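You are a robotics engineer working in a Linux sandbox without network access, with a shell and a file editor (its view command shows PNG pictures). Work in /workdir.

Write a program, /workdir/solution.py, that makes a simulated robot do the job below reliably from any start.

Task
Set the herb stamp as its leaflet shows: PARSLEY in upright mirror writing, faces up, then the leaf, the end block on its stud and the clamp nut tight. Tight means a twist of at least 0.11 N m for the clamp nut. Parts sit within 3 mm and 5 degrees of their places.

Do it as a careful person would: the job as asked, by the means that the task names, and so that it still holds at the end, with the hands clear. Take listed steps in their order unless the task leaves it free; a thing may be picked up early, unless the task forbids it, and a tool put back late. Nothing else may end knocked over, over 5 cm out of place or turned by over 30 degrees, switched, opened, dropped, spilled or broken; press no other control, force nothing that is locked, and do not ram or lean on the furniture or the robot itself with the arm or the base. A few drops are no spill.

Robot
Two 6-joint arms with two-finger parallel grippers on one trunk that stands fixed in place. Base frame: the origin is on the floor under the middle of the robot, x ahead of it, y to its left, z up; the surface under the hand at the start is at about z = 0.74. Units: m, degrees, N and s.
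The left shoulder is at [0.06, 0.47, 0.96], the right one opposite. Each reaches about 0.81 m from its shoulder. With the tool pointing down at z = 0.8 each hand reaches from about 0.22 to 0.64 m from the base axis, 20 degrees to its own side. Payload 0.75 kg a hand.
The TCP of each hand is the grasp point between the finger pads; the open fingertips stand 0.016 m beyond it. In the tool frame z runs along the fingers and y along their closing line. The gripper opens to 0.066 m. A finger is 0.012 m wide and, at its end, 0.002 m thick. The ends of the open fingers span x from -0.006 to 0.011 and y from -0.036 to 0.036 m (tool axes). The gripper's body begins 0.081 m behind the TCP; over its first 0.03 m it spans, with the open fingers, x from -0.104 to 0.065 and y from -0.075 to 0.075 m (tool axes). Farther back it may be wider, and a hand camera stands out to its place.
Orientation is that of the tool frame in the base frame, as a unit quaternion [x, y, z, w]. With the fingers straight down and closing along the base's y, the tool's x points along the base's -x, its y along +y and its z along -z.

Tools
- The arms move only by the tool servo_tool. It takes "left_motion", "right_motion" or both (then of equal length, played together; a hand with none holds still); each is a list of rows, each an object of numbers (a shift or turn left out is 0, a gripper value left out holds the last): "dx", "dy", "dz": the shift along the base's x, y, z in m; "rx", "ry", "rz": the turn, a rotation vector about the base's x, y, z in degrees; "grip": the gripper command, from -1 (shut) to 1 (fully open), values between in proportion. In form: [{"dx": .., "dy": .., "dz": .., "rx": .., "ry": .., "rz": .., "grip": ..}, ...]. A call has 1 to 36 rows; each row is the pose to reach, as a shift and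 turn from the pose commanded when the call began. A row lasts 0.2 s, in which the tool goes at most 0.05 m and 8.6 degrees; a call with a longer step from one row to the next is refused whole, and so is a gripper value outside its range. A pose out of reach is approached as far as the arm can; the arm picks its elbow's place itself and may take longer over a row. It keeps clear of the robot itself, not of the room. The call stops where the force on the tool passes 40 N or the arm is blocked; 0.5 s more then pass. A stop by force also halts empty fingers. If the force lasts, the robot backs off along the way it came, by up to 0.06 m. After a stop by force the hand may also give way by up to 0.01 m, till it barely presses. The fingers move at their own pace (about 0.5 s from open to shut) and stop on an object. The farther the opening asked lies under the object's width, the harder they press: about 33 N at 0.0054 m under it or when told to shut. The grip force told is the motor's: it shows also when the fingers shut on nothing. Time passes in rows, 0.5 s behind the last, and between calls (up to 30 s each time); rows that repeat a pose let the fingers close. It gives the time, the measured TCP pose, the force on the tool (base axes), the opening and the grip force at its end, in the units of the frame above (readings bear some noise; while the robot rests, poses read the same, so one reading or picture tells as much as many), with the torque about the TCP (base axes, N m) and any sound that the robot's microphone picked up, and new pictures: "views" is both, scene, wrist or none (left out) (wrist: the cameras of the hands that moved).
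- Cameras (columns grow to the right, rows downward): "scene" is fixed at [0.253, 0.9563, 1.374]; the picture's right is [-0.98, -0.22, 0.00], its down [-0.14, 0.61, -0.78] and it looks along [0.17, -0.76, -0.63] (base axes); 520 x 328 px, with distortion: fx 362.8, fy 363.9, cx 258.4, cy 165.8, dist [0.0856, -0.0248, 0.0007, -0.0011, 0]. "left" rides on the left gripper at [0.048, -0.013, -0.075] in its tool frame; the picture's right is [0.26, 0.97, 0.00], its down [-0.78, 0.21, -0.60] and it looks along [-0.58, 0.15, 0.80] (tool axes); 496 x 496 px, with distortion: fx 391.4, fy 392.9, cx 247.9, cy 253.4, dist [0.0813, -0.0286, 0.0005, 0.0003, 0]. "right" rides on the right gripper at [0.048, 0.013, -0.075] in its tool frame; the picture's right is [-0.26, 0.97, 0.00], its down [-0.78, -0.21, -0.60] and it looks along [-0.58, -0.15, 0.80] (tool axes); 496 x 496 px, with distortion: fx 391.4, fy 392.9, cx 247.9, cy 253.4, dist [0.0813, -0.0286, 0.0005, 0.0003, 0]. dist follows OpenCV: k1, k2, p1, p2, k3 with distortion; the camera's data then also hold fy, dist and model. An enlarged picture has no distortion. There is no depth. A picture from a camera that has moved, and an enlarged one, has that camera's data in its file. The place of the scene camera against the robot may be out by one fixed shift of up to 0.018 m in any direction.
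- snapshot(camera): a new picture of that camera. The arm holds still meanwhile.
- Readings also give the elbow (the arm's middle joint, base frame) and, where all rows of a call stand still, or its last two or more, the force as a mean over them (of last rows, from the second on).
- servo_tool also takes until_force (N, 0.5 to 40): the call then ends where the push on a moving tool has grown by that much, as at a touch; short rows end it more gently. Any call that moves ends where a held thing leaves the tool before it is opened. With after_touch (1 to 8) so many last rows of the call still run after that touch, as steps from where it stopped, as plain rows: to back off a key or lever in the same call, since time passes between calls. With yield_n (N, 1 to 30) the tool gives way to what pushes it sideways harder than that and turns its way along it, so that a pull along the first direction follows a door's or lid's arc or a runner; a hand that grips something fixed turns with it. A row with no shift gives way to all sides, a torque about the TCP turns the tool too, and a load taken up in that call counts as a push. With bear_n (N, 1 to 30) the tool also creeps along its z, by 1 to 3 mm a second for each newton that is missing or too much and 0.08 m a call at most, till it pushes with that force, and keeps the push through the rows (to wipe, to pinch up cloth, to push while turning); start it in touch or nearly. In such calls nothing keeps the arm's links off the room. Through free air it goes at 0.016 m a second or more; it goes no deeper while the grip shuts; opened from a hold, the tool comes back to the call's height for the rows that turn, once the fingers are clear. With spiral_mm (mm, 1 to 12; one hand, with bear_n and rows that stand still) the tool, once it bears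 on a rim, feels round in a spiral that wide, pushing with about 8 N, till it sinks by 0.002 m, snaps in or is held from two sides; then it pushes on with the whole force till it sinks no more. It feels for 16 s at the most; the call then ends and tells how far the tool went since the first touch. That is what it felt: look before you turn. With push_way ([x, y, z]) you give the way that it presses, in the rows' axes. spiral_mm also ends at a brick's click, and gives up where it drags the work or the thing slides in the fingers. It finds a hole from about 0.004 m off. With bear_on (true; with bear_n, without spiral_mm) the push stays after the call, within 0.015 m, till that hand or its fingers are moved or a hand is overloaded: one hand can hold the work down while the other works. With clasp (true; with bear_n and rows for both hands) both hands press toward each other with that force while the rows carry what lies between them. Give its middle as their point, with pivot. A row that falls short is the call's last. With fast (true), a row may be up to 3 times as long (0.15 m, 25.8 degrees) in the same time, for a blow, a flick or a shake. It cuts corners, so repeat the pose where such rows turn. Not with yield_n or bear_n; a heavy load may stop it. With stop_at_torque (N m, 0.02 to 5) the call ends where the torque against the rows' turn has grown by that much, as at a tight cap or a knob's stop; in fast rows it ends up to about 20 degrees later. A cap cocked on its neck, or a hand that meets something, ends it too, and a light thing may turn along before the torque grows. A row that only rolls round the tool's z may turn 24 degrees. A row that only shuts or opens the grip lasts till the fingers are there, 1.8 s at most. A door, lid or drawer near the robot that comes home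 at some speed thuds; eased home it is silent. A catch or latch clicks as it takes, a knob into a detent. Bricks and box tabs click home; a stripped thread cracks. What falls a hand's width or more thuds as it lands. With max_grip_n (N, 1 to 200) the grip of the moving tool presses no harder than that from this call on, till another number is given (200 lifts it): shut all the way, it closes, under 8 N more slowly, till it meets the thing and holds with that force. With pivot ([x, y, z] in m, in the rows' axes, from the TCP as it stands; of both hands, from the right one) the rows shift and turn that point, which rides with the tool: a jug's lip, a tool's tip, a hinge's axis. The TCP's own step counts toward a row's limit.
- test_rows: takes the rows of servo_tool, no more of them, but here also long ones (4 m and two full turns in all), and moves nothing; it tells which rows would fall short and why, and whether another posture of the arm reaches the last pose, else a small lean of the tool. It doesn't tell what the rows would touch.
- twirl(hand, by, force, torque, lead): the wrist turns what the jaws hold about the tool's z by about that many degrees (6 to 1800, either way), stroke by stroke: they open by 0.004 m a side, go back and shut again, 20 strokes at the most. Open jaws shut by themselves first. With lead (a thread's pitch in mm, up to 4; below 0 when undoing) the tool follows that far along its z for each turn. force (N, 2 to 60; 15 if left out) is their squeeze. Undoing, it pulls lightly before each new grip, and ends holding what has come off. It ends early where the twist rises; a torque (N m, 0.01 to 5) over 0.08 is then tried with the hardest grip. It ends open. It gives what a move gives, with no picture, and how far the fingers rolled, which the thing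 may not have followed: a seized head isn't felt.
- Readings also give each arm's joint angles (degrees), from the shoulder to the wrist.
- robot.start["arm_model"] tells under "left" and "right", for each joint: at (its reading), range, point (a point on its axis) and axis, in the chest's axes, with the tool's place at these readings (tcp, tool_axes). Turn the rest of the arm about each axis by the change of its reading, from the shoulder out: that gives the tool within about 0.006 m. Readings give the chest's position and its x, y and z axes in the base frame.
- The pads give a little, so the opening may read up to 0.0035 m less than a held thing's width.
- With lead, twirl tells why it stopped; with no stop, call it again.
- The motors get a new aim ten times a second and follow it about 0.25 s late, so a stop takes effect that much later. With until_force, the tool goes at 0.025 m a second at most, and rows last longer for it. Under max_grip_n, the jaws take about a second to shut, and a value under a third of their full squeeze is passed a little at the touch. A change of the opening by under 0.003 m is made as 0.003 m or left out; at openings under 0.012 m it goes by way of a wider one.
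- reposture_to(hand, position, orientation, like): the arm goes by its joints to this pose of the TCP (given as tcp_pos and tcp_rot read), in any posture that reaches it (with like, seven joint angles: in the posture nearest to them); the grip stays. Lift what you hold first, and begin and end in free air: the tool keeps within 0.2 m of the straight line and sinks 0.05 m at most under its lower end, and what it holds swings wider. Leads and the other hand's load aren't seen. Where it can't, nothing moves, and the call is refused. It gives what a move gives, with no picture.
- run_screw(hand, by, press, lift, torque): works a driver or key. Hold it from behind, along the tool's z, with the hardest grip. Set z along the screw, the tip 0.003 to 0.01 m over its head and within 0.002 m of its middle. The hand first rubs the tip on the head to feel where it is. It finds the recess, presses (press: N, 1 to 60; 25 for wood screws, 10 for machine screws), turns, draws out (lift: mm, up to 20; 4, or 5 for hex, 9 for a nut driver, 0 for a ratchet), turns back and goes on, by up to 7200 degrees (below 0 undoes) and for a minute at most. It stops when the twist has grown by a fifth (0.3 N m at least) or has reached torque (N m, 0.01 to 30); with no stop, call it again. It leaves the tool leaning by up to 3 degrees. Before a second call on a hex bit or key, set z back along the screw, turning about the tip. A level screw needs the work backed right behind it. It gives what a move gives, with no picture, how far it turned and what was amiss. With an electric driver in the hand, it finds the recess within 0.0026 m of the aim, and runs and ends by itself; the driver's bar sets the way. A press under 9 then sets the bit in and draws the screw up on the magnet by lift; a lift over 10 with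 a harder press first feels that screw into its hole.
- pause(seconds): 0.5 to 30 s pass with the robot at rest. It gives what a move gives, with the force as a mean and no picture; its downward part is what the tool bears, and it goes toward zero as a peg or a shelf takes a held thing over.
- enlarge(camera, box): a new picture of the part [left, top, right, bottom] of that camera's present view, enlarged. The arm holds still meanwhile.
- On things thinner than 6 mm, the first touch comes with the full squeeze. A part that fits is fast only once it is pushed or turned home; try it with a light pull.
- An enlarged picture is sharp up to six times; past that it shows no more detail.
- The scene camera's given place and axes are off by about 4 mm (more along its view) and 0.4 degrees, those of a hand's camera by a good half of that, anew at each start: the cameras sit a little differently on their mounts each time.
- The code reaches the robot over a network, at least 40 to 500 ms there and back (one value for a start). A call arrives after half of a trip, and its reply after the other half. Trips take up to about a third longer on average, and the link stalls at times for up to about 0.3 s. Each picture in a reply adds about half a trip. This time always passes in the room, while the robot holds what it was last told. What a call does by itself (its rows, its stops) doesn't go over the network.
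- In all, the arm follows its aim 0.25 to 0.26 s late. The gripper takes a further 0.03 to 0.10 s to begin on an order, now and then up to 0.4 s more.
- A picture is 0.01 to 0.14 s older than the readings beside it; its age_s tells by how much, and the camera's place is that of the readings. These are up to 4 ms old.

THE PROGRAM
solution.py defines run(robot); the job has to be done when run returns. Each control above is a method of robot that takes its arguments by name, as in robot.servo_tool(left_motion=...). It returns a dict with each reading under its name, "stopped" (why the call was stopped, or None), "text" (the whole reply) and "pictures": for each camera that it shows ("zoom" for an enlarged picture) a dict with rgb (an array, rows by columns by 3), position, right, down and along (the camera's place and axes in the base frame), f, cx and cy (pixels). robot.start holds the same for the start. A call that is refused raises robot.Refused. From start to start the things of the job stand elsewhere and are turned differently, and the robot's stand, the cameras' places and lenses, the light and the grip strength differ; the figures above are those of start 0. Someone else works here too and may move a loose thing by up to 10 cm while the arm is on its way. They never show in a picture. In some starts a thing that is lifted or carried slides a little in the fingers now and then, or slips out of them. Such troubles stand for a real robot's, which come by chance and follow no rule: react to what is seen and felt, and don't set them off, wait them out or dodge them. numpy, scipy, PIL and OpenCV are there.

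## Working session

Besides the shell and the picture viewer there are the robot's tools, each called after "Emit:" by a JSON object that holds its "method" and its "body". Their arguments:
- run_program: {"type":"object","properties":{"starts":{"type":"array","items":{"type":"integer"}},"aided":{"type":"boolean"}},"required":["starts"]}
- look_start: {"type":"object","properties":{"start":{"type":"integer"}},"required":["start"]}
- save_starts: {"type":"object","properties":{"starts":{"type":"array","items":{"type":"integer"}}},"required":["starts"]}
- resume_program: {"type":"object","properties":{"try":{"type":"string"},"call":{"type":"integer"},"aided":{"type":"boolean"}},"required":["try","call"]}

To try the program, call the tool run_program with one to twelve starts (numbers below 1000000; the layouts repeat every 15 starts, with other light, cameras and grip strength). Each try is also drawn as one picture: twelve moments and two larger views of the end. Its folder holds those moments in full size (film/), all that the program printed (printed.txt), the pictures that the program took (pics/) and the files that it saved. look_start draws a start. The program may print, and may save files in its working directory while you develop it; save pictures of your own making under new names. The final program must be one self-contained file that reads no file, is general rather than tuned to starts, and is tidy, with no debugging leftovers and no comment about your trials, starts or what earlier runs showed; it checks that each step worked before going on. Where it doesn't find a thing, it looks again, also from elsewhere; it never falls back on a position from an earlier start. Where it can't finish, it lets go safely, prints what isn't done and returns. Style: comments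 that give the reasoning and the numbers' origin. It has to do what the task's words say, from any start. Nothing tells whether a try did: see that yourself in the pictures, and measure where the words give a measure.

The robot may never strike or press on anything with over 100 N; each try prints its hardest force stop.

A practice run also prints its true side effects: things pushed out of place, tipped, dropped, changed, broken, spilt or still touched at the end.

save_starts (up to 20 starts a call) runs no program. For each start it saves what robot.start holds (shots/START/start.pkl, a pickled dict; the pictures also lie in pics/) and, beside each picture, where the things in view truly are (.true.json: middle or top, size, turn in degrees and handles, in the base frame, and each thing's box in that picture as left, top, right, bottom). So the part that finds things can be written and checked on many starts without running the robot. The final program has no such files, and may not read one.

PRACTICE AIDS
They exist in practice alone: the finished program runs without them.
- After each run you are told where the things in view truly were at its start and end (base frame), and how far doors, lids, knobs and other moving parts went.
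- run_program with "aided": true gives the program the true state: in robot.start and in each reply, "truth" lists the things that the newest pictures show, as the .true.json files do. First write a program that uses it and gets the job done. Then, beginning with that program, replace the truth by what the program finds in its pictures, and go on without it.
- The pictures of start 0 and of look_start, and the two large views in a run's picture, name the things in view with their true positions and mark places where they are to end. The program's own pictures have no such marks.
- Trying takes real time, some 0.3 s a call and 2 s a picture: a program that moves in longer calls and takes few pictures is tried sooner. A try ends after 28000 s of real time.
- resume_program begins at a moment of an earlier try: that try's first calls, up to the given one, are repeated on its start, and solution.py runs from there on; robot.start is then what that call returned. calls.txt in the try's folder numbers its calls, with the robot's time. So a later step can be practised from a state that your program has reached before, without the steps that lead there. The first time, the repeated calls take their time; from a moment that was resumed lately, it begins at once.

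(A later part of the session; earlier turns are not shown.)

```bash
cd /workdir; cat src/45_find.py src/50_arm.py src/60_hand.py src/65_calibrate.py
```

```text
# ---------------------------------------------------------------------------------------------
# Finding things in pictures
# ---------------------------------------------------------------------------------------------

class Grid:
    """A level raster over the table: columns run along x, rows along y."""

    def __init__(self, low, high, scale):
        self.low, self.scale = np.array(low[:2], float), scale
        self.xy = np.dstack(np.meshgrid(*(np.arange(a, b + 1e-6, 1 / scale)
                                          for a, b in zip(low[:2], high[:2]))))

    def points(self, z):
        return np.dstack([self.xy, np.full(self.xy.shape[:2], z)])

    def cells(self, points):
        return (np.asarray(points)[..., :2] - self.low) * self.scale

    def lay(self, view, image, z):
        """The view's image, laid on the level z."""
        shrink = view.scale_at(self.points(z).mean((0, 1))) / self.scale
        return sample(blur(image, 0.4 * shrink) if shrink > 1.5 else image, view.project(self.points(z)))


def around(point, radius, scale):
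    return Grid(np.asarray(point[:2]) - radius, np.asarray(point[:2]) + radius, scale)


def paint(image, cells, value):
    cv2.fillConvexPoly(image, cv2.convexHull(np.round(cells).astype(np.int32)), float(value))


def correlation(a, b):
    a, b = a - a.mean(), b - b.mean()
    return float(a @ b / (np.linalg.norm(a) * np.linalg.norm(b) + 1e-6))


def face_likeness(view, block, pose):
    """How well the red in the picture matches the block's glyph, from -1 to 1."""
    spots = Grid((-8, -10.5), (8, 10.5), 3.0).points(block.body)
    red = block.behind_face(spots.reshape(-1, 3), apply(inverse(pose), view.eye))
    red = np.maximum(red.reshape(spots.shape[:2]), block.raised(spots[..., :2]))
    red = blur(red, 3.0 * max(1.0 / view.scale_at(pose[:3, 3]), 0.2))
    shown = view.shows(apply(pose, spots))
    if shown.mean() < 0.6:
        return 0.0
    return correlation(red[shown], sample(view.map("r-g"), view.project(apply(pose, spots)))[shown])


class FaceReader:
    """Tells which glyph a red patch is, by trying each in every turn."""
    scale, radius, play = 1.5, 14, 2

    def __init__(self):
        self.tries = list(itertools.product(BLOCKS.values(), range(0, 360, 10)))
        spots = around((0, 0), self.radius, self.scale).xy
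        turned = [spots @ turn(EZ * yaw)[:2, :2] for _, yaw in self.tries]
        self.glyphs = np.array([blur(block.raised(xy), 0.8) for (block, _), xy in zip(self.tries, turned)])
        self.tops = np.array([(np.abs(xy) < (8.5, 11.5)).all(2).ravel() for xy in turned], np.float32)

    def guesses(self, view, point):
        """The likeliest blocks and poses, for a glyph whose flanks' middle is about at point."""
        grid = around(point, self.radius + self.play, self.scale)
        windows = np.lib.stride_tricks.sliding_window_view(
            grid.lay(view, view.map("r-g"), point[2]), self.glyphs.shape[1:])
        flat = windows.reshape(-1, self.tops.shape[1])
        # Seen aslant, the red flanks widen the strokes.
        slant = (view.eye - point)[1::-1] / (view.eye[2] - point[2]) * Block.relief / 2 * self.scale
        glyphs = np.max([np.roll(self.glyphs, np.round(k * slant).astype(int), (1, 2))
                         for k in (-1, 0, 1)], 0).reshape(len(self.tries), -1)
        area = self.tops.sum(1, keepdims=True)
        glyphs = unit(self.tops * (glyphs - (glyphs * self.tops).sum(1, keepdims=True) / area))
        spread = self.tops @ flat.T ** 2 - (self.tops @ flat.T) ** 2 / area
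        scores = glyphs @ flat.T / np.sqrt(np.maximum(spread, 0) + 0.1)
        taken = []
        for k in np.argsort(-scores.max(1)):
            block, yaw = self.tries[k]
            if scores[k].max() < max(0.5, scores.max() - 0.12) or len(taken) == 3:
                return
            if not any(block is b and abs(wrap(yaw - y)) < 45 for b, y in taken):
                taken.append((block, yaw))
                row, column = np.unravel_index(scores[k].argmax(), windows.shape[:2])
                x, y = point[:2] + np.array([column, row]) / self.scale - self.play
                yield block, frame(turn(EZ * yaw), (x, y, point[2] - Block.body - Block.relief / 2))

    def standing_blocks(self, view):
        """Fits of the blocks that stand face up in the view."""
        found = []
        for pixels in blobs(view.map("red") * view.clear > 0.35):
            point = view.on_level(pixels.mean(0), TABLE + 30)
            size = np.ptp(view.on_level(pixels, TABLE + 30), axis=0)[:2]
            if not 9 < size.max() < 34 or view.eye[2] - point[2] < 0.5 * np.linalg.norm(view.eye - point):
                continue
            # The middle of a glyph's convex hull is close to the middle of its block.
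            hull = cv2.moments(cv2.convexHull(pixels.astype(np.float32)))
            if hull["m00"] < 20:
                continue
            point = view.on_level(np.array([hull["m10"], hull["m01"]]) / hull["m00"], TABLE + 30)
            fits = []
            for block, pose in self.guesses(view, point):
                patch = view.patch(point - 12 * EZ, 34, np.clip(1.5 * view.scale_at(point), 2, 4))
                fits.append(fit_shape(patch, block, pose, (10, 10, 8, 3, 3, 10), reach=4.0))
                fits[-1].merit = face_likeness(view, block, fits[-1].pose)
            found += sorted(fits, key=lambda fit: -fit.merit)[:1]
        return found


def edge_field(view, grid, z):
    """The edges on the level z, as cosine and sine of twice their direction, at most 1 strong."""
    colour = np.log(blur(grid.lay(view, view.rgb, z), 0.8) + 20) @ CHANNELS
    dx, dy = (cv2.Sobel(colour, -1, *d) / 4 for d in ((1, 0), (0, 1)))
    field = np.dstack([(dx * dx - dy * dy).sum(2), (2 * dx * dy).sum(2)])
    return field / ((dx * dx + dy * dy).sum(2, keepdims=True) + 0.07 ** 2)


def shown_on(view, grid, z):
    """Where the view shows the level z, and steeply enough to be of use."""
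    way = unit(view.eye - grid.points(z))
    return cv2.erode(grid.lay(view, view.clear, z), disc(2)) * ramp(way[..., 2], 0.45, 0.6)


def search(view, shape, rest, near, radius, count, taken=()):
    """The poses (rest, turned and shifted) near a point where the view best shows the top face."""
    edges = shape.edges(apply(inverse(rest), 1e4 * EZ), 0.5)
    points, outward = apply(rest, edges[:, :3]), edges[:, 6:9] @ rest[:3, :3].T
    z = np.median(points[:, 2])
    level = (np.abs(points[:, 2] - z) < 1) & (edges[:, 9] != HOLE)
    points, outward = points[level] * (1, 1, 0), outward[level]
    reach = np.linalg.norm(points, axis=1).max()
    rough = around(near, radius + reach + 8, 0.2)
    shown = rough.xy[shown_on(view, rough, z) > 0.3]
    if len(shown) < 20:
        return []
    grid = Grid(shown.min(0) - 15, shown.max(0) + 15, 0.7 if reach < 50 else 0.4)
    # The top has its outline's edges, is of the right stuff, and is plain within.
    field = edge_field(view, grid, z)
    fill = 0.4 * (grid.lay(view, view.map(shape.stuff), z) - 1) - 0.4 * np.linalg.norm(field, axis=2)
    maps = cv2.split(np.dstack([field, fill + 0.15]) * shown_on(view, grid, z)[..., None])
    half, scores = int(reach * grid.scale) + 2, []
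    yaws = np.arange(0, shape.symmetry, np.degrees(2.5 / grid.scale / reach))
    for yaw in yaws:
        cells = np.round((points @ turn(EZ * yaw).T)[:, :2] * grid.scale).astype(np.int32) + half
        angle = 2 * (np.arctan2(outward[:, 1], outward[:, 0]) + np.radians(yaw))
        cosine, sine, inside = np.zeros((3, 2 * half + 1, 2 * half + 1), np.float32)
        np.add.at(cosine, (cells[:, 1], cells[:, 0]), np.cos(angle) / len(cells))
        np.add.at(sine, (cells[:, 1], cells[:, 0]), np.sin(angle) / len(cells))
        paint(inside, cells, 1)
        inside = cv2.erode(inside, disc(2))
        scores.append(sum(cv2.filter2D(image, -1, kernel, borderType=cv2.BORDER_CONSTANT)
                          for image, kernel in zip(maps, (cosine, sine, inside / inside.sum()))))
    best, turns, found = np.max(scores, 0), np.argmax(scores, 0), []
    best[np.linalg.norm(grid.xy - near[:2], axis=2) > radius] = 0
    for point in taken:
        best[np.linalg.norm(grid.xy - point[:2], axis=2) < 18] = 0
    while len(found) < count and best.max() > 0.2:
        cell = np.unravel_index(best.argmax(), best.shape)
        found.append(frame(turn(EZ * yaws[turns[cell]]), (*grid.xy[cell], 0)) @ rest)
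        best[np.linalg.norm(grid.xy - grid.xy[cell], axis=2) < 6] = 0
    return found


def resting(shape, up, level=TABLE):
    """The shape's pose over the origin when its direction up points upward."""
    R = turn(swing(up, EZ) if up[2] > -0.5 else 180 * EX)
    box = corners(shape.low, shape.high) @ R.T
    return frame(R, (*-box.mean(0)[:2], level - box[:, 2].min()))


# ---------------------------------------------------------------------------------------------
# The arms
# ---------------------------------------------------------------------------------------------

DOWN = np.diag([-1.0, 1.0, -1.0])
# Link lengths and joint ranges from robot.start["arm_model"]. The joints are: base, shoulder,
# elbow, forearm roll, wrist pitch and tool roll, the three rolls signed alike for both arms.
ELBOW, FOREARM, HAND = np.array([59.55, 0.0, 300.0]), 300.0, 199.8
UPPER_ARM = np.linalg.norm(ELBOW)
STRAIGHT = turn(EY * 90)
JOINT_LOW = np.array([-172, -100, 22, -110, 6, -172])
JOINT_HIGH = np.array([172, 71, 170, 110, 124, 172])
FULL_OPENING = 66.0


def tool(position, yaw, lean=(0, 0, 0)):
    """Fingers down with the camera looking toward yaw, then leant by that rotation vector."""
    return frame(turn(lean) @ turn(EZ * yaw) @ DOWN, position)


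def yaw_of(T):
    upright = turn(swing(T[:3, 2], -EZ)) @ T[:3, :3]
    return heading(-upright[:, 0])


class Arm:
    """One arm. It moves by its joints, as each has its own dead band to be made up for."""

    def __init__(self, robot, side):
        self.robot, self.side = robot, side
        model = robot.start["arm_model"][side]
        self.shoulder = 1000 * (np.array(robot.start["chest position"]) + model["point"][1])
        self.signs = np.array([model["axis"][0][2], 1, 1, model["axis"][0][2], 1, model["axis"][0][2]])
        # A joint comes to rest short of its command by sag + friction when it has gone up, and
        # by sag - friction when it has gone down. Both are learnt from move to move.
        self.lags = np.array([[0, 0.33], [-0.5, 0.68], [-0.3, 0.45], [0, 0.12], [-0.3, 0.12], [0, 0.3]])
        self.doubt = np.tile(np.diag([0.3 ** 2, 0.08 ** 2]), (6, 1, 1))
        # What has to be added to the joints' readings to give their true angles.
        self.offsets = np.zeros(6)
        self.read(robot.start)
        self.forget_command()

    def forward(self, q):
        R = turn(EZ * q[0]) @ turn(EY * q[1])
        p = self.shoulder + R @ ELBOW
        R = R @ turn(EY * (q[2] - 90))
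        p = p + R[:, 0] * FOREARM
        R = R @ turn(EX * q[3]) @ turn(EY * q[4]) @ turn(EX * q[5])
        return frame(R @ STRAIGHT, p + R[:, 0] * HAND)

    def backward(self, T):
        """The joint angles for that pose, or None beyond the arm's length."""
        wrist = T[:3, 3] - HAND * T[:3, 2] - self.shoulder
        out, far = np.hypot(*wrist[:2]), np.linalg.norm(wrist)
        if not 50 < far < UPPER_ARM + FOREARM:
            return None
        rise = np.arctan2(wrist[2], out) + np.arccos(
            (UPPER_ARM ** 2 + far ** 2 - FOREARM ** 2) / (2 * UPPER_ARM * far))
        shoulder = np.degrees(np.arctan2(ELBOW[2], ELBOW[0]) - rise)
        pitch = heading((out - UPPER_ARM * np.cos(rise), UPPER_ARM * np.sin(rise) - wrist[2]))
        hand = (turn(EZ * heading(wrist)) @ turn(EY * pitch)).T @ T[:3, :3] @ STRAIGHT.T
        return np.array([heading(wrist), shoulder, pitch + 90 - shoulder,
                         heading((-hand[2, 0], hand[1, 0])),
                         heading((hand[0, 0], np.hypot(hand[0, 1], hand[0, 2]))),
                         heading((hand[0, 2], hand[0, 1]))])

    def spare(self, T):
        """How many degrees the tightest joint has left at that pose; below 0 out of reach."""
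        q = self.backward(T)
        if q is None:
            return -99.0
        return float(np.minimum(q - self.offsets - JOINT_LOW, JOINT_HIGH - q + self.offsets).min())

    def bearing(self, point):
        return heading(point[:2] - self.shoulder[:2])

    def read(self, reply):
        """The angles read to 0.1 degree only; the TCP's place, read to 0.1 mm, refines them."""
        q = np.delete(reply[self.side + "_joint angles"], 2) * self.signs
        here = self.forward(q)[:3, 3]
        slope = np.stack([self.forward(q + 0.01 * e)[:3, 3] - here for e in np.eye(6)], 1) * 100
        miss = 1000 * np.array(reply[self.side + "_tcp_pos"]) - here
        self.joints = q + slope.T @ np.linalg.solve(slope @ slope.T + 9 * np.eye(3), miss)
        self.pose = self.forward(self.joints + self.offsets)
        self.opening = 1000 * reply[self.side + "_gripper_width"]
        self.squeeze = reply[self.side + "_grasp_force"]
        self.force = np.array(reply[self.side + "_wrist_force"])
        self.reply = reply

    def forget_command(self):
        """The robot has set its command itself, so reckon it anew from where the arm rests."""
        self.command = self.forward(self.joints + self.lags[:, 0])
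        self.aim = self.pose
        self.doubt[:, 0, 0] += 0.4 ** 2

    def route(self, start, end, pace):
        """Poses about pace apart. They swing round the shoulder, so they stay within reach."""
        ends = []
        for T in (start, end):
            out = T[:3, 3] - self.shoulder
            back = turn(-EZ * heading(out))
            roll = self.backward(T)[5]
            ends.append(np.r_[heading(out), np.hypot(*out[:2]), T[2, 3],
                              wrap(yaw_of(T) - heading(out) + roll) - roll,
                              back @ swing(-EZ, T[:3, 2])])
        change = ends[1] - ends[0]
        length = np.linalg.norm([np.radians(change[0]) * max(e[1] for e in ends), *change[1:3]])
        angle = abs(change[0] + change[3]) + np.linalg.norm(change[4:]) + 0.5 * abs(change[0])
        count = int(max(length / pace, angle / min(7.0, pace), 1) + 0.999)
        # The last step is split, as the soft arm overshoots when it is stopped abruptly.
        for k in [*range(1, count), *([count - 0.4, count - 0.1] if length > 12 else []), count]:
            bearing, out, z, yaw, *lean = ends[0] + change * k / count
            about = turn(EZ * bearing)
            place = self.shoulder * (1, 1, 0) + about @ (out, 0, z)
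            yield tool(place, bearing + yaw, about @ lean)

    def passable(self, *poses):
        """Whether the route through the poses stays within reach and needs no wrist flip."""
        if min(self.spare(T) for T in poses) < -4:
            return False
        route = [poses[0]] + [T for a, b in zip(poses, poses[1:]) for T in self.route(a, b, 40)]
        if min(self.spare(T) for T in route[1:]) < min(0.5, self.spare(poses[0])):
            return False
        return np.abs(np.diff([self.backward(T) for T in route], axis=0)).max() < 35

    def move(self, *targets, pace=30.0, opening=None, touching=False, **options):
        """Goes through the targets. While touching, it goes on from its last aim, which may lie
        inside what it touches, and learns nothing from where it ends."""
        start, before = (self.aim if touching else self.pose), self.joints
        last, way, commands = self.backward(start), np.zeros(6), []
        for target in targets:
            for T in self.route(start, target, pace):
                q = self.backward(T)
                way = np.where(np.abs(q - last) > 0.04, np.sign(q - last), way)
                last = np.where(np.abs(q - last) > 0.04, q, last)
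                resting = q - self.offsets + self.lags[:, 0]
                commands.append(resting + way * self.lags[:, 1])
            start = target
        pushed = commands[-1]
        # Taking the push off again stops the joints from creeping on.
        commands += [pushed] * 2 + [pushed if touching else resting]
        self.aim = start
        stopped = self.send([self.forward(c) for c in commands], opening, **options)
        if not touching and not stopped:
            self.learn(pushed - self.joints, self.joints - before, way)
        return stopped

    def learn(self, lag, went, way):
        """One Kalman step for each joint that was driven to the edge of its dead band."""
        self.doubt[:, 0, 0] += np.minimum(0.015 * np.abs(went).max(), 0.25) ** 2 + 0.01 ** 2
        self.doubt[:, 1, 1] += 0.01 ** 2
        for j in np.flatnonzero(way):
            row = np.array([1.0, way[j]])
            gain = self.doubt[j] @ row / (row @ self.doubt[j] @ row + 0.12 ** 2)
            self.lags[j] += gain * np.clip(lag[j] - row @ self.lags[j], -1, 1)
            self.doubt[j] -= np.outer(gain, row @ self.doubt[j])
        self.lags[:, 1] = np.clip(self.lags[:, 1], 0.03, 1.2)

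    def send(self, poses, opening=None, views="none", **options):
        """Commands the poses, a row each, and returns why the robot stopped, if it did."""
        steps, last = [], self.command
        for T in poses:
            # A row may go 50 mm and 8.6 degrees at most.
            spin = rotvec_of(T[:3, :3] @ last[:3, :3].T)
            count = int(max(np.linalg.norm(T[:3, 3] - last[:3, 3]) / 48, np.linalg.norm(spin) / 8.3)) + 1
            steps += [frame(turn(spin * k / count) @ last[:3, :3],
                            last[:3, 3] + (T[:3, 3] - last[:3, 3]) * k / count)
                      for k in range(1, count + 1)]
            last = T
        while steps:
            # Twenty rows keep a call's whole turn below 180 degrees.
            part, steps = steps[:20], steps[20:]
            rows = [dict(zip(("dx", "dy", "dz", "rx", "ry", "rz"), map(float, np.r_[
                (T[:3, 3] - self.command[:3, 3]) / 1000, rotvec_of(T[:3, :3] @ self.command[:3, :3].T)])))
                for T in part]
            if opening is not None:
                rows[0]["grip"] = 2 * opening / FULL_OPENING - 1
            self.read(self.robot.servo_tool(**{self.side + "_motion": rows},
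                                            views="none" if steps else views, **options))
            self.command = part[-1]
            if self.reply["stopped"]:
                self.forget_command()
                return self.reply["stopped"]
        return None

    def grip(self, opening, **options):
        self.send([self.command] * 3, opening, **options)


# ---------------------------------------------------------------------------------------------
# The hand and its camera
# ---------------------------------------------------------------------------------------------

# A finger's outline in the tool's axes, measured in the hand's pictures, y from its inner face:
# the corners of its tip, and the directions of the two edges that run back from there.
TIP_NEAR, TIP_FAR = np.array([9.1, 0.1, 16.5]), np.array([-0.7, 0.0, 16.2])
TIP_OUTER = TIP_NEAR + (0, 1.6, 0)
BACK_NEAR, BACK_FAR = np.array([0.21, 0.40, -1.0]), np.array([-0.35, 0.10, -1.0])


def on_both_fingers(points, opening):
    return [(np.asarray(points, float) + (0, opening / 2, 0)) * (1, side, 1) for side in (1, -1)]


class OpenFingers:
    step, crease_trust = 1.0, 1.0

    def edges(self, eye, step):
        one = np.vstack([line_edge(TIP_NEAR - EX, TIP_FAR + EX, -EY, RIM, 0.7),
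                         line_edge(TIP_OUTER + 3 * BACK_NEAR, TIP_OUTER + 18 * BACK_NEAR, EX, RIM, 1),
                         line_edge(TIP_FAR + 2 * BACK_FAR, TIP_FAR + 30 * BACK_FAR, -EY, RIM, 2)])
        one[:, 1] += FULL_OPENING / 2
        return np.vstack([one, one * (1, -1, 1, 1, -1, 1, 1, -1, 1, 1)])


class Hand(Arm):
    """An arm with its camera."""

    def __init__(self, robot, side):
        super().__init__(robot, side)
        camera = robot.start["pictures"][side]
        axes = np.array([camera["right"], camera["down"], camera["along"]]).T
        self.mount = inverse(self.pose) @ frame(Rotation.from_matrix(axes).as_matrix(),
                                                1000 * np.array(camera["position"]))
        self.f, self.centre, self.size = camera["f"], (camera["cx"], camera["cy"]), camera["rgb"].shape[1::-1]
        lens = [np.array([[self.f, 0, camera["cx"]], [0, fy, camera["cy"]], [0, 0, 1]])
                for fy in (camera.get("fy", self.f), self.f)]
        self.straighten = cv2.initUndistortRectifyMap(
            lens[0], np.array(camera.get("dist", np.zeros(5))), None, lens[1], self.size, cv2.CV_32FC1)
        self.inside = cv2.erode(cv2.remap(np.ones(self.size[::-1], np.float32), *self.straighten,
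                                          cv2.INTER_NEAREST), disc(2), borderValue=0)
        self.gains = np.ones(3, np.float32)
        self.held = None

    def clear_of_fingers(self, opening, margin=2):
        """Which pixels show the room."""
        hidden, lens = np.zeros(self.size[::-1], np.uint8), View(None, self.f, self.centre, self.mount, None)
        outline = [TIP_NEAR, TIP_FAR, TIP_OUTER, TIP_OUTER + 75 * BACK_NEAR, TIP_FAR + 75 * BACK_FAR,
                   TIP_FAR + 75 * BACK_FAR + (20, 25, 0)]
        for finger in on_both_fingers(outline, opening):
            cv2.fillConvexPoly(hidden, cv2.convexHull(np.round(lens.project(finger)).astype(np.int32)), 1)
        return self.inside * (1 - cv2.dilate(hidden, disc(margin)))

    def shoot(self):
        """A picture without distortion, with the joints' readings and the opening at the time."""
        self.send([self.command], views="wrist")
        rgb = self.reply["pictures"][self.side]["rgb"].astype(np.float32)
        return np.clip(cv2.remap(rgb, *self.straighten, cv2.INTER_CUBIC), 0, 255), self.joints, self.opening

    def develop(self, shot):
        rgb, joints, opening = shot
        view = View(rgb * self.gains, self.f, self.centre,
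                    self.forward(joints + self.offsets) @ self.mount, self.clear_of_fingers(opening))
        view.hand, view.joints = self, joints
        return view

    def look(self):
        return self.develop(self.shoot())

    def calibrate_camera(self, shots):
        """Takes the white balance from the grey table and the camera's seat from the open fingers.

        In the mean of several pictures the room blurs away and the fingers stay sharp."""
        mean = np.mean([shot[0] for shot in shots], axis=0)
        table = np.median(mean[:self.size[1] // 2][self.clear_of_fingers(FULL_OPENING, 20)[:self.size[1] // 2] > 0], axis=0)
        self.gains = (table.mean() / table).astype(np.float32)
        view, fingers = View(mean, self.f, self.centre, self.mount, self.inside), OpenFingers()
        light = blur(np.log(mean.mean(2) + 10), 2.0)

        def contrast(pose):
            _, uv, normal = edges_in_picture(view, pose, edges)
            return np.tanh(2 * (sample(light, uv + 3 * normal) - sample(light, uv - 3 * normal))).sum()

        # The seat differs by a few millimetres from the one that is told.
        edges, span = fingers.edges(None, None), np.arange(-9, 9.1, 1.0)
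        tries = (frame(None, self.mount[:3, :3] @ d) for d in itertools.product(span, span, span[::3]))
        fit = fit_shape(view, fingers, max(tries, key=contrast), (5, 5, 5, 0.2, 0.2, 0.2), reach=6.0)
        self.mount = inverse(fit.pose) @ self.mount
        return fit.support > 0.5


class Calibration:
    """Finds what the joints' readings are off by, from blocks that were seen from several places.

    A block that has not moved must come out at one place, at its known height, in every view."""
    # The task gives 2 to 6 degrees for the hand; most of that is in the wrist's soft joints.
    spread = np.array([1.2, 1.0, 1.0, 3.0, 3.0, 1.5])

    def __init__(self, hands):
        self.hands, self.sightings = hands, []

    def add(self, view, fit, landmark):
        top = apply(fit.pose, EZ * Block.body)
        self.sightings.append((view.hand, view.joints, apply(inverse(view.pose), top), landmark))

    def solve(self):
        landmarks = list(dict.fromkeys(sighting[3] for sighting in self.sightings))
        size = 12 + 3 * len(landmarks)
        for width in (30.0, 10.0, 4.0, 3.0, 3.0):
            places, slopes, sharpness = [], [], []
            for hand, joints, seen, _ in self.sightings:
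                q = joints + hand.offsets
                camera = hand.forward(q) @ hand.mount
                places.append(apply(camera, seen))
                slopes.append(np.stack([apply(hand.forward(q + 0.01 * e) @ hand.mount, seen) - places[-1]
                                        for e in np.eye(6)], 1) * 100)
                # A block's direction is known far better than its distance.
                way, far = unit(places[-1] - camera[:3, 3]), np.linalg.norm(seen)
                along = np.outer(way, way)
                sharpness.append((np.eye(3) - along) / (0.6 + 0.002 * far) + along / (0.6 + 0.02 * far))
            middles = {mark: np.median([p for p, s in zip(places, self.sightings) if s[3] == mark], axis=0)
                       for mark in landmarks} if width == 30.0 else middles
            normal, pull = np.zeros((size, size)), np.zeros(size)

            def count(rows, miss):
                weight = 1 / (1 + miss @ miss / width ** 2)
                normal[...] += weight * rows.T @ rows
                pull[...] -= weight * rows.T @ miss

            for (hand, _, _, mark), place, slope, sharp in zip(self.sightings, places, slopes, sharpness):
                rows, h, m = np.zeros((3, size)), 6 * self.hands.index(hand), 12 + 3 * landmarks.index(mark)
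                rows[:, h:h + 6], rows[:, m:m + 3] = slope, -np.eye(3)
                count(sharp @ rows, sharp @ (place - middles[mark]))
            for k, mark in enumerate(landmarks):
                level, doubt = mark.level
                count(np.eye(size)[None, 14 + 3 * k] / doubt, (middles[mark][2:] - level - Block.body) / doubt)
            prior = np.r_[1 / self.spread ** 2, 1 / self.spread ** 2, np.full(size - 12, 1e-6)]
            pull[:12] -= prior[:12] * np.r_[self.hands[0].offsets, self.hands[1].offsets]
            covariance = np.linalg.inv(normal + np.diag(prior))
            step = covariance @ pull
            for k, hand in enumerate(self.hands):
                hand.offsets = hand.offsets + step[6 * k:6 * k + 6]
                hand.offset_doubt = covariance[6 * k:6 * k + 6, 6 * k:6 * k + 6]
            middles = {mark: middles[mark] + step[12 + 3 * k:15 + 3 * k] for k, mark in enumerate(landmarks)}
        return middles
```

```bash
cd /workdir; cat src/70_bench.py src/80_plan.py
```

```text
# ---------------------------------------------------------------------------------------------
# What lies where on the table
# ---------------------------------------------------------------------------------------------

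class Thing:
    """A thing and where it was last seen; pose is None while that is unknown."""

    def __init__(self, shape, level=(TABLE, 0.5)):
        self.shape, self.name, self.level, self.pose = shape, shape.name, level, None
        # A fallen block's glyph can't be read, so it is followed as a bare block.
        self.model, self.in_place = shape, False

    def seen_at(self, fit):
        self.model = fit.shape
        self.pose = shift(*fit.pose[:3, 3]) if isinstance(fit.shape, Nut) else settled(fit.shape, fit.pose)

    @property
    def upright(self):
        return self.pose[2, 2] > 0.9

    @property
    def middle(self):
        return middle_of(self.shape, self.pose)

    def box(self, margin=0.0):
        return apply(self.pose, corners(self.shape.low - margin, self.shape.high + margin))


def middle_of(shape, pose):
    return apply(pose, (shape.low + shape.high) / 2)


class Floor:
    """Where the table is bare but for the known things: it is grey and has no sharp edges."""
    grid = Grid((200, -620), (880, 740), 0.5)

    def __init__(self, views, things):
        votes, voters = 0, 1e-6
        for view in views:
            hidden = np.zeros(self.grid.xy.shape[:2], np.float32)
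            for thing in things:
                if view.shows(thing.box()).any():
                    paint(hidden, self.grid.cells(view.on_level(view.project(thing.box(7)), TABLE)), 1)
            light = view.map("light")
            marked = np.abs(blur(light, 1.0) - blur(light, 3.0)) > 0.035
            marked |= np.abs(view.map("r-g")) + np.abs(view.map("g-b")) > 0.3
            marked = cv2.dilate((marked * cv2.erode(view.clear, disc(8))).astype(np.float32), disc(4))
            bare = (self.grid.lay(view, marked, TABLE) < 0.2) | (hidden > 0)
            weight = cv2.erode(shown_on(view, self.grid, TABLE), disc(4)) * (1 - 0.99 * hidden)
            votes, voters = votes + weight * bare, voters + weight
        # Smooth patches within a thing's outline are cut off from the table by that outline.
        bare = cv2.morphologyEx((votes / voters > 0.4).astype(np.uint8), cv2.MORPH_OPEN, disc(3))
        self.bare = np.zeros_like(bare)
        self.bare[tuple(max(blobs(bare), key=len).T[::-1])] = 1
        # Specks are streaks in the table's surface, or shadows.
        for pixels in blobs(1 - self.bare):
            if len(pixels) < 450 * self.grid.scale ** 2:
                self.bare[tuple(pixels.T[::-1])] = 1

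    def heights(self, things):
        """How high each cell is built over. The board is the highest of the unnamed low things."""
        heights = (1 - self.bare.astype(np.float32)) * 14
        for thing in sorted(things, key=lambda thing: thing.box()[:, 2].max()):
            paint(heights, self.grid.cells(thing.box()), thing.box()[:, 2].max() - TABLE)
        return heights

    def room(self, things):
        """How far each cell is from anything on the table."""
        free = (self.heights(things) == 0).astype(np.uint8)
        return cv2.distanceTransform(free, cv2.DIST_L2, 5) / self.grid.scale


def settled(shape, pose):
    """The pose, set level about its middle if the thing rests on a face, as it mostly does."""
    axis = np.argmax(np.abs(pose[2, :3]))
    tilt = swing(pose[:3, axis] * np.sign(pose[2, axis]), EZ)
    if np.linalg.norm(tilt) > 10:
        return pose
    middle = middle_of(shape, pose)
    return frame(turn(tilt), middle) @ shift(*-middle) @ pose


def close_up(view, shape, pose):
    """The part of the view round the shape, enlarged so that its edges are a few pixels wide."""
    middle = middle_of(shape, pose)
    if shape is HOLDER:
        return view
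    return view.patch(middle, np.linalg.norm(shape.high - shape.low) / 2 + 15,
                      np.clip(1.5 * view.scale_at(middle), 1.5, 4.5))


def colour_merit(view, shape, pose):
    """Whether the shape covers the right stuff. A fallen block must also have no glyph on top,
    and stand out from what it lies on, as the letter board's pockets are of its size and colour."""
    box = apply(pose, corners(shape.low + 3, shape.high - 3))
    shares = np.array(list(itertools.product((0.05, 1), repeat=4)))
    top = view.project(shares @ box[np.argsort(box[:, 2])[4:]] / shares.sum(1, keepdims=True) + 3 * EZ)
    stuff = view.map(shape.stuff)
    merit = ramp(sample(stuff, np.vstack([top, view.project(box)])).mean(), 0.15, 0.4)
    if shape is not BARE_BLOCK:
        return merit
    ring = view.project(apply(pose, corners(shape.low - 4, shape.high + 4)))
    ring = cv2.convexHull(ring.astype(np.float32))[:, 0]
    lighter = np.median(sample(view.map("light"), top)) - np.median(sample(view.map("light"), ring))
    stands_out = max(ramp(sample(stuff, ring).mean(), 0.8, 0.5), ramp(lighter, 0.1, 0.3))
    return merit * stands_out * ramp(sample(view.map("red"), top).mean(), 0.2, 0.08)


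def with_face_at_red_end(view, pose):
    """Of a lying block's two ends, the face is at the one that shows red, else at the hidden one."""
    def redness(pose):
        relief = Grid((-6, -8), (6, 8), 1.0).points(Block.body + Block.relief - 0.5).reshape(-1, 3)
        hidden = behind_box(relief, apply(inverse(pose), view.eye), Block.low, (*Block.high[:2], Block.body))
        return (sample(view.map("red"), view.project(apply(pose, relief[~hidden]))) - 0.1).sum()

    up = pose[2, :3]
    return max(pose, pose @ shift(z=Block.body / 2) @ frame(turn(180 * up)) @ shift(z=-Block.body / 2), key=redness)


def end_for_end(pose):
    return pose @ frame(turn(180 * EZ))


class Bench:
    """The things of the job, the look-alikes near them, and how to tell each in a view."""
    # The blocks on the letter board stand in pockets, about 8 mm above the table.
    in_pockets = ("T", "F", "V", "B")
    good_merit = 0.68

    def __init__(self):
        self.reader = FaceReader()
        self.blocks = {name: Thing(block, (TABLE + 8, 4.0) if name in self.in_pockets else (TABLE, 0.5))
                       for name, block in BLOCKS.items()}
        self.holder, self.end_block, self.nut = Thing(HOLDER), Thing(END_BLOCK), Thing(NUT)
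        self.parts = [self.blocks[name] for name in (*"PARSLEY", "leaf")] + [self.end_block, self.nut]
        self.thumb_nuts, self.floor = [], None

    def known(self, *but):
        things = [*self.blocks.values(), self.holder, self.end_block, self.nut, *self.thumb_nuts]
        return [thing for thing in things if thing.pose is not None and thing not in but]

    def standing(self, view):
        if view.blocks is None:
            view.blocks = [fit for fit in self.reader.standing_blocks(view) if fit.merit > 0.88]
        return view.blocks

    def sightings(self, view, thing, near, radius, fallen):
        """Fits of what may be the thing within radius of near, each with a merit from 0 to 1."""
        shape, ups = thing.shape, [EZ]
        taken = [other.middle for other in self.thumb_nuts]
        if isinstance(shape, Block) and not fallen:
            return [fit for fit in self.standing(view) if fit.shape is shape]
        if isinstance(shape, Block):
            taken += [middle_of(fit.shape, fit.pose) for fit in self.standing(view)]
            taken += [other.middle for other in self.known(thing, self.holder)]
            shape, ups = BARE_BLOCK, [EX, EY, -EZ]
        elif fallen:
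            ups = [EY] if shape is END_BLOCK else []
        found = [self.examine(view, shape, pose) for up in ups
                 for pose in search(view, shape, resting(shape, up), near, radius, 5, taken)]
        return [fit for fit in found if fit.merit > self.good_merit]

    def examine(self, view, shape, pose):
        """Fits a shape that the search has proposed, and judges it."""
        patch, far = close_up(view, shape, pose), np.linalg.norm(pose[:3, 3] - view.eye)
        slack = (0.1 * far,) * 3 + (2, 2, 10)
        fit = fit_shape(patch, shape, pose, slack, reach=5.0 + 2.0 * (far < 200))
        if shape in (HOLDER, END_BLOCK) and fit.support > 0.4:
            other = fit_shape(patch, shape, end_for_end(fit.pose), slack, reach=3.0)
            fit = max(fit, other, key=lambda fit: fit.by_kind[STUD] + fit.by_kind[HOLE])
        # A thing of another size comes out at a wrong height, by a share of its distance.
        fit.raised = (middle_of(shape, fit.pose) - middle_of(shape, pose))[2] / far
        fit.merit = (fit.support * colour_merit(patch, shape, fit.pose) * ramp(fit.seen, 0.3, 0.55)
                     * ramp(fit.raised, 0.25, 0.12) * ramp(fit.raised, -0.09, -0.05))
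        if shape is BARE_BLOCK and abs(pose[2, 2]) < 0.5:
            fit.pose = with_face_at_red_end(patch, fit.pose)
        return fit

    def find(self, thing, views, near, radius):
        """Sets the thing's pose from the best sighting in the views, and tells if there was one."""
        for fallen in (False, True):
            groups = []
            for view in views:
                for fit in self.sightings(view, thing, near, radius, fallen):
                    fit.view = view
                    group = next((g for g in groups if flat_distance(g[0].pose[:3, 3], fit.pose[:3, 3]) < 28), None)
                    groups.append([fit]) if group is None else group.append(fit)
            groups = [(self.weigh(thing, group), group) for group in groups]
            weight, group = max(groups, key=lambda pair: pair[0], default=(0, None))
            if weight > self.good_merit:
                thing.seen_at(max(group, key=lambda fit: fit.merit * (1 + fit.seen)))
                return True
        return False

    def weigh(self, thing, group):
        weight = max(fit.merit for fit in group) + 0.03 * (len({fit.view for fit in group}) - 1)
        if thing is self.nut:
            # The thumb nuts are wider and taller, so they seem 3 to 9 % nearer than they are.
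            weight -= 0.2 * ramp(np.median([fit.raised for fit in group]), 0.02, 0.08)
        return weight

    def follow(self, view, thing, radius):
        """Brings the pose of a thing up to date that is expected where it was."""
        if not isinstance(thing.model, Block) or thing.model is BARE_BLOCK:
            fit = fit_shape(close_up(view, thing.model, thing.pose), thing.model, thing.pose,
                            (4, 4, 3, 1, 1, 4), reach=8.0)
            if fit.support > 0.75 and fit.seen > 0.4:
                thing.seen_at(fit)
                return True
        return self.find(thing, [view], thing.middle, radius)

    def note_thumb_nut(self, pose):
        self.thumb_nuts.append(Thing(THUMB_NUT))
        self.thumb_nuts[-1].pose = shift(*pose[:2, 3], TABLE)


# ---------------------------------------------------------------------------------------------
# Planning: how to take a thing, and where to bring it. Costs are rough, in millimetres of way.
# ---------------------------------------------------------------------------------------------

# With the fingers straight down, an arm works well between these distances from its shoulder.
NEAR, FAR = 280.0, 560.0
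# Nearer than this, the gripper's body would come close to the robot's stand.
FRONT = 265.0
# The underside of a carried thing clears the blocks on the board and in the holder (38 mm).
CARRY = TABLE + 52
# The point between the pads that goes over a thing's middle. It lies toward the pads' far edge,
# so that they don't stand out beyond a block, on the side where its neighbour will be.
PAD = np.array([0.5, 0.0, 10.0])
# The gripper's underside, from the task and the scene camera: rail, camera and motor housing.
BODY = np.array([*itertools.product((-30, 30), (-75, -40, 0, 40, 75), (-81,)),
                 *itertools.product((45, 65), (-25, 0, 25), (-76,)),
                 *itertools.product((-60, -86, -112), (-25, 0, 25), (-88,))], float)
FINGER = np.array([tip + length * back for length in (0, 8, 16, 28, 45, 70)
                   for tip, back in ((TIP_FAR, BACK_FAR * (1, 4, 1)), (TIP_OUTER, BACK_NEAR))])


def leaning(position, yaw, lean):
    """The tool leant about its closing line; above 0 the fingers point where the camera looks."""
    return tool(position, yaw, turn(EZ * yaw) @ (0, -lean, 0))


def backed(T, distance):
    return T @ shift(z=-distance)


def beyond_reach(hand, xy, margin=0.0):
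    """How far the points lie outside the ring in which the hand works well."""
    out = np.linalg.norm(xy - hand.shoulder[:2], axis=-1)
    return (np.maximum(out - FAR + margin, 0) + np.maximum(NEAR + margin - out, 0)
            + np.maximum(FRONT + margin - xy[..., 0], 0))


def awkwardness(hand, xy, yaw, margin=0.0):
    """How far a holder that lies so is from where the hand can fill it."""
    along = np.stack([np.cos(np.radians(yaw)), np.sin(np.radians(yaw))], -1)
    total = 0
    for x in (HOLDER.stud_x, 0, HOLDER.channel_x1):
        out = xy + x * along - hand.shoulder[:2]
        roll = np.abs(wrap(yaw - np.degrees(np.arctan2(out[..., 1], out[..., 0]))))
        total = np.maximum(total, beyond_reach(hand, xy + x * along, margin)
                           + 3 * np.maximum(roll - JOINT_HIGH[5] + 12 + margin / 2, 0))
    return total


class Grasp:
    """A way to take a thing. The closing line is level, and skew to the faces by some degrees,
    by which the thing turns as the fingers shut. It may be shifted along the thing, or fall
    short of its middle."""

    def __init__(self, hand, thing, face, skew, lean, along, short):
        yaw, self.width = face
        self.hand, self.skew, self.lean, self.along = hand, skew, lean, along
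        self.opening = min(self.width + 18 + 0.3 * abs(skew), FULL_OPENING)
        heights = thing.box()[:, 2]
        # A tall thing is taken by its upper 18 mm, a low one as deep as the table allows.
        depth = heights.min() + max(np.ptp(heights) - 18, 2.5)
        poses = []
        for T in (leaning((0, 0, 0), yaw + skew, lean), leaning((0, 0, 0), yaw, lean)):
            T[:2, 3] = (thing.middle + along * thing.pose[:3, 0] - apply(T, PAD + short * EZ))[:2]
            T[2, 3] = depth - apply(T, [TIP_FAR, TIP_NEAR])[:, 2].min()
            poses.append(T)
        self.approach, self.hold = inverse(thing.pose) @ poses[0], inverse(poses[1]) @ thing.pose
        self.cost = 1.5 * abs(lean) + 3.0 * abs(skew) + 15 * short

    def pose(self, thing):
        return thing.pose @ self.approach


class Planner:
    def __init__(self, bench, hands):
        self.bench, self.hands = bench, hands

    def obstacles(self, *but):
        return cv2.dilate(self.bench.floor.heights(self.bench.known(*but)), disc(1))

    def strain(self, hand, poses, opening, heights):
        """The cost of tight joints and of a gripper close to things; infinite if impossible."""
        spare = hand.spare(poses[0])
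        if spare < 1.5 or (spare := min(hand.spare(T) for T in poses)) < 1.5:
            return np.inf
        outline = np.vstack([BODY, *on_both_fingers(FINGER, opening)])
        points = np.vstack([apply(T, outline) for T in poses])
        if min(apply(T, BODY)[:, 2].min() for T in poses) < TABLE + 8:
            return np.inf
        built = sample(heights, Floor.grid.cells(points))
        overlap = (built > 0) * np.maximum(built + 3 + TABLE - points[:, 2], 0)
        return 8 * max(12 - spare, 0) + 15 * overlap.max() + 0.3 * overlap.sum()

    def grasps(self, thing, hands, faces, skews=(0,), leans=(0,), alongs=(0,), shorts=(0,)):
        """The possible grasps, cheapest first. faces are pairs of the camera's yaw and the width."""
        heights, found = self.obstacles(thing), []
        hands = [hand for hand in hands if flat_distance(hand.shoulder, thing.middle) < 770 + max(alongs)]
        for hand, *choices in itertools.product(hands, faces, skews, leans, alongs, shorts):
            grasp = Grasp(hand, thing, *choices)
            T = grasp.pose(thing)
            grasp.cost += self.strain(hand, [T, backed(T, 20), backed(T, 50), shift(z=52) @ T],
                                      grasp.opening, heights)
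            found.append(grasp)
        return sorted((grasp for grasp in found if grasp.cost < np.inf), key=lambda grasp: grasp.cost)

    @staticmethod
    def faces(thing, axes):
        """The yaws at which the fingers close along one of these axes of the thing."""
        if thing.shape is NUT:
            return [(yaw, 2 * NUT.radius) for yaw in range(0, 360, 15)]
        size = thing.shape.high - thing.shape.low
        return [(heading(thing.pose[:3, k]) + side, size[k]) for k in axes for side in (-90, 90)
                if abs(thing.pose[2, k]) < 0.5]

    def setting_grasp(self, thing, hand):
        """The grasp in which a part can be set: straight down, the camera toward the P's end."""
        if not thing.upright:
            return None
        faces = self.faces(thing, [1])[:None if thing.shape is NUT else 1]
        return next(iter(self.grasps(thing, [hand], faces)), None)

    def spots(self, thing, setter, keep_off):
        """Places on the table where the thing may be put down for the setter, and their costs."""
        cells = Floor.grid.xy[::8, ::8].reshape(-1, 2)
        room = self.bench.floor.room(self.bench.known(thing))[::8, ::8].ravel()
        for point in keep_off:
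            room = np.minimum(room, np.linalg.norm(cells - point, axis=1) - HOLDER.half_width)
        room = room - np.linalg.norm((thing.shape.high - thing.shape.low)[:2]) / 2
        # The table is known to be there only between the things that lie on it.
        span = [other.middle[1] for other in self.bench.known()]
        good = (room > 10) & (cells[:, 0] > FRONT) & (cells[:, 1] > min(span) - 60) & (cells[:, 1] < max(span) - 20)
        cost = (6 * beyond_reach(setter, cells, 15) + 4 * np.maximum(35 - room, 0)
                + 0.3 * np.linalg.norm(cells - thing.middle[:2], axis=1))
        return cells[good], cost[good]

    @staticmethod
    def rightings(thing, grasp):
        """Turns about the closing line that stand the thing up, and their costs. The last few
        degrees can be left out: a block tips over only from 31 degrees on."""
        if thing.upright:
            return [(0, 0)]
        up = grasp.hold[:3, 2]
        level = turn(EY * -grasp.lean) @ up
        if abs(level[2]) > 0.7:
            needed = (-90, 90)
        else:
            needed = (heading((-level[2], -level[0])),)
        return [(angle - np.sign(angle) * short, 4 * short) for angle in needed for short in (0, 6, 12)]

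    def ferrying(self, thing, setter, keep_off=()):
        """The best grasp, and the thing's pose at the end, to bring it upright to the setter."""
        cells, costs = self.spots(thing, setter, keep_off)
        heights, best = self.obstacles(thing), (np.inf, None, None)
        faces, leans = self.faces(thing, (0, 1)), range(-45, 56, 5)
        skews = (0,) if thing.shape is NUT else (0, -9, 9, -18, 18)
        grasps = (self.grasps(thing, self.hands, faces, skews, leans)
                  or self.grasps(thing, self.hands, faces, range(-30, 31, 5), (45, 48, 51, 54, 57), shorts=(0, 3, 6)))
        ways = [(grasp.cost + extra + 30 * (grasp.hand is not setter), grasp, grasp.lean + angle)
                for grasp in grasps
                for angle, extra in self.rightings(thing, grasp) if -46 < grasp.lean + angle < 58]
        for base, grasp, lean in sorted(ways, key=lambda way: way[0])[:24]:
            hand = grasp.hand
            start = shift(z=52) @ grasp.pose(thing)
            within = np.linalg.norm(cells - hand.shoulder[:2], axis=1) < 590 + HAND * np.sin(np.radians(abs(lean)))
            for k in np.flatnonzero(within)[np.argsort(costs[within])[:50]]:
                for yaw in range(0, 360, 20):
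                    cost = base + costs[k] + 0.1 * abs(wrap(yaw - yaw_of(start)))
                    if cost >= best[0]:
                        continue
                    T = leaning((0, 0, 0), yaw, lean)
                    end = standing_at(thing.shape, T @ grasp.hold, cells[k])
                    T, roll = end @ inverse(grasp.hold), wrap(heading(end[:3, 0]) - setter.bearing(cells[k]))
                    cost += 200 * (abs(roll) > 140 and thing.shape is not NUT)
                    cost += self.strain(hand, [T, backed(T, 55), shift(z=52) @ T], grasp.opening, heights)
                    if cost < best[0] and hand.passable(start, shift(z=52) @ T):
                        best = (cost, grasp, T)
        return best

    def dragging(self, setter):
        """The best grasp and path to bring the holder toward where the setter can fill it, and
        the parts that lie in the way."""
        holder = self.bench.holder
        xy, yaw = holder.pose[:2, 3], heading(holder.pose[:3, 0])
        steps = np.arange(-320, 321, 16.0)
        moves = np.array(list(itertools.product(steps, steps, range(-60, 61, 12))))
        cost = (np.linalg.norm(moves * (1, 1, 1.5), axis=1)
                + 10 * awkwardness(setter, xy + moves[:, :2], yaw + moves[:, 2], 15))
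        moves, cost = moves[np.argsort(cost)[:4000]], np.sort(cost)[:4000]
        # Points along the holder's middle line, for each move and each stage of it.
        stages = np.r_[xy, yaw] + moves[:, None] * np.linspace(0, 1, 13)[:, None]
        along = np.stack([np.cos(np.radians(stages[..., 2])), np.sin(np.radians(stages[..., 2]))], -1)
        swept = stages[:, :, None, :2] + np.linspace(-90, 90, 10)[:, None] * along[:, :, None]
        loose = [part for part in self.bench.parts if part.pose is not None and not part.in_place]
        room = self.bench.floor.room(self.bench.known(holder, *self.bench.parts))
        lack = np.maximum(HOLDER.half_width + 8 - sample(room, Floor.grid.cells(swept)), 0)
        cost = cost + 60 * (lack.max((1, 2)) - lack[0, 0].max()) + 10 * lack[:, -1].max(1)
        blocking = []
        for part in loose:
            gaps = np.linalg.norm(swept[..., None, :] - np.vstack([part.box()[::2, :2], part.middle[:2]]), axis=-1).min((2, 3))
            blocking.append(gaps.min(1) < np.minimum(HOLDER.half_width + 10, gaps[:, 0] - 1))
            cost = cost + 160 * blocking[-1]
        grasps = self.grasps(holder, self.hands, self.faces(holder, [1]), (0,), range(-20, 51, 10),
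                             (-55, -25, 0, 30, 60, 88))
        heights, best = self.obstacles(holder, *self.bench.parts), (np.inf, None, None, None)
        for k in np.argsort(cost)[:1500]:
            path = [frame(turn(EZ * stage[2]), (*stage[:2], holder.pose[2, 3])) for stage in stages[k]]
            sideways = abs(unit(moves[k, :2]) @ holder.pose[:2, 1]) + abs(moves[k, 2]) / 60
            for grasp in grasps[:40]:
                # Taken far from its middle and pulled sideways, the holder prises the fingers open.
                total = cost[k] + grasp.cost + (0.2 + 1.5 * sideways) * abs(grasp.along)
                if total < best[0] and grasp.hand.spare(path[-1] @ inverse(grasp.hold)) > 1.5:
                    tools = [pose @ inverse(grasp.hold) for pose in path[::3]]
                    total += self.strain(grasp.hand, tools + [backed(tools[-1], 55)], grasp.width, heights)
                    if total < best[0] and grasp.hand.passable(*tools):
                        best = (total, grasp, path, [part for part, blocks in zip(loose, blocking) if blocks[k]])
        return best


def standing_at(shape, pose, xy, level=TABLE):
    """The pose, shifted so that the shape's middle is over xy and its lowest corner at that level."""
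    low = apply(pose, corners(shape.low, shape.high))[:, 2].min()
    return shift(*(xy - middle_of(shape, pose)[:2]), level - low) @ pose
```

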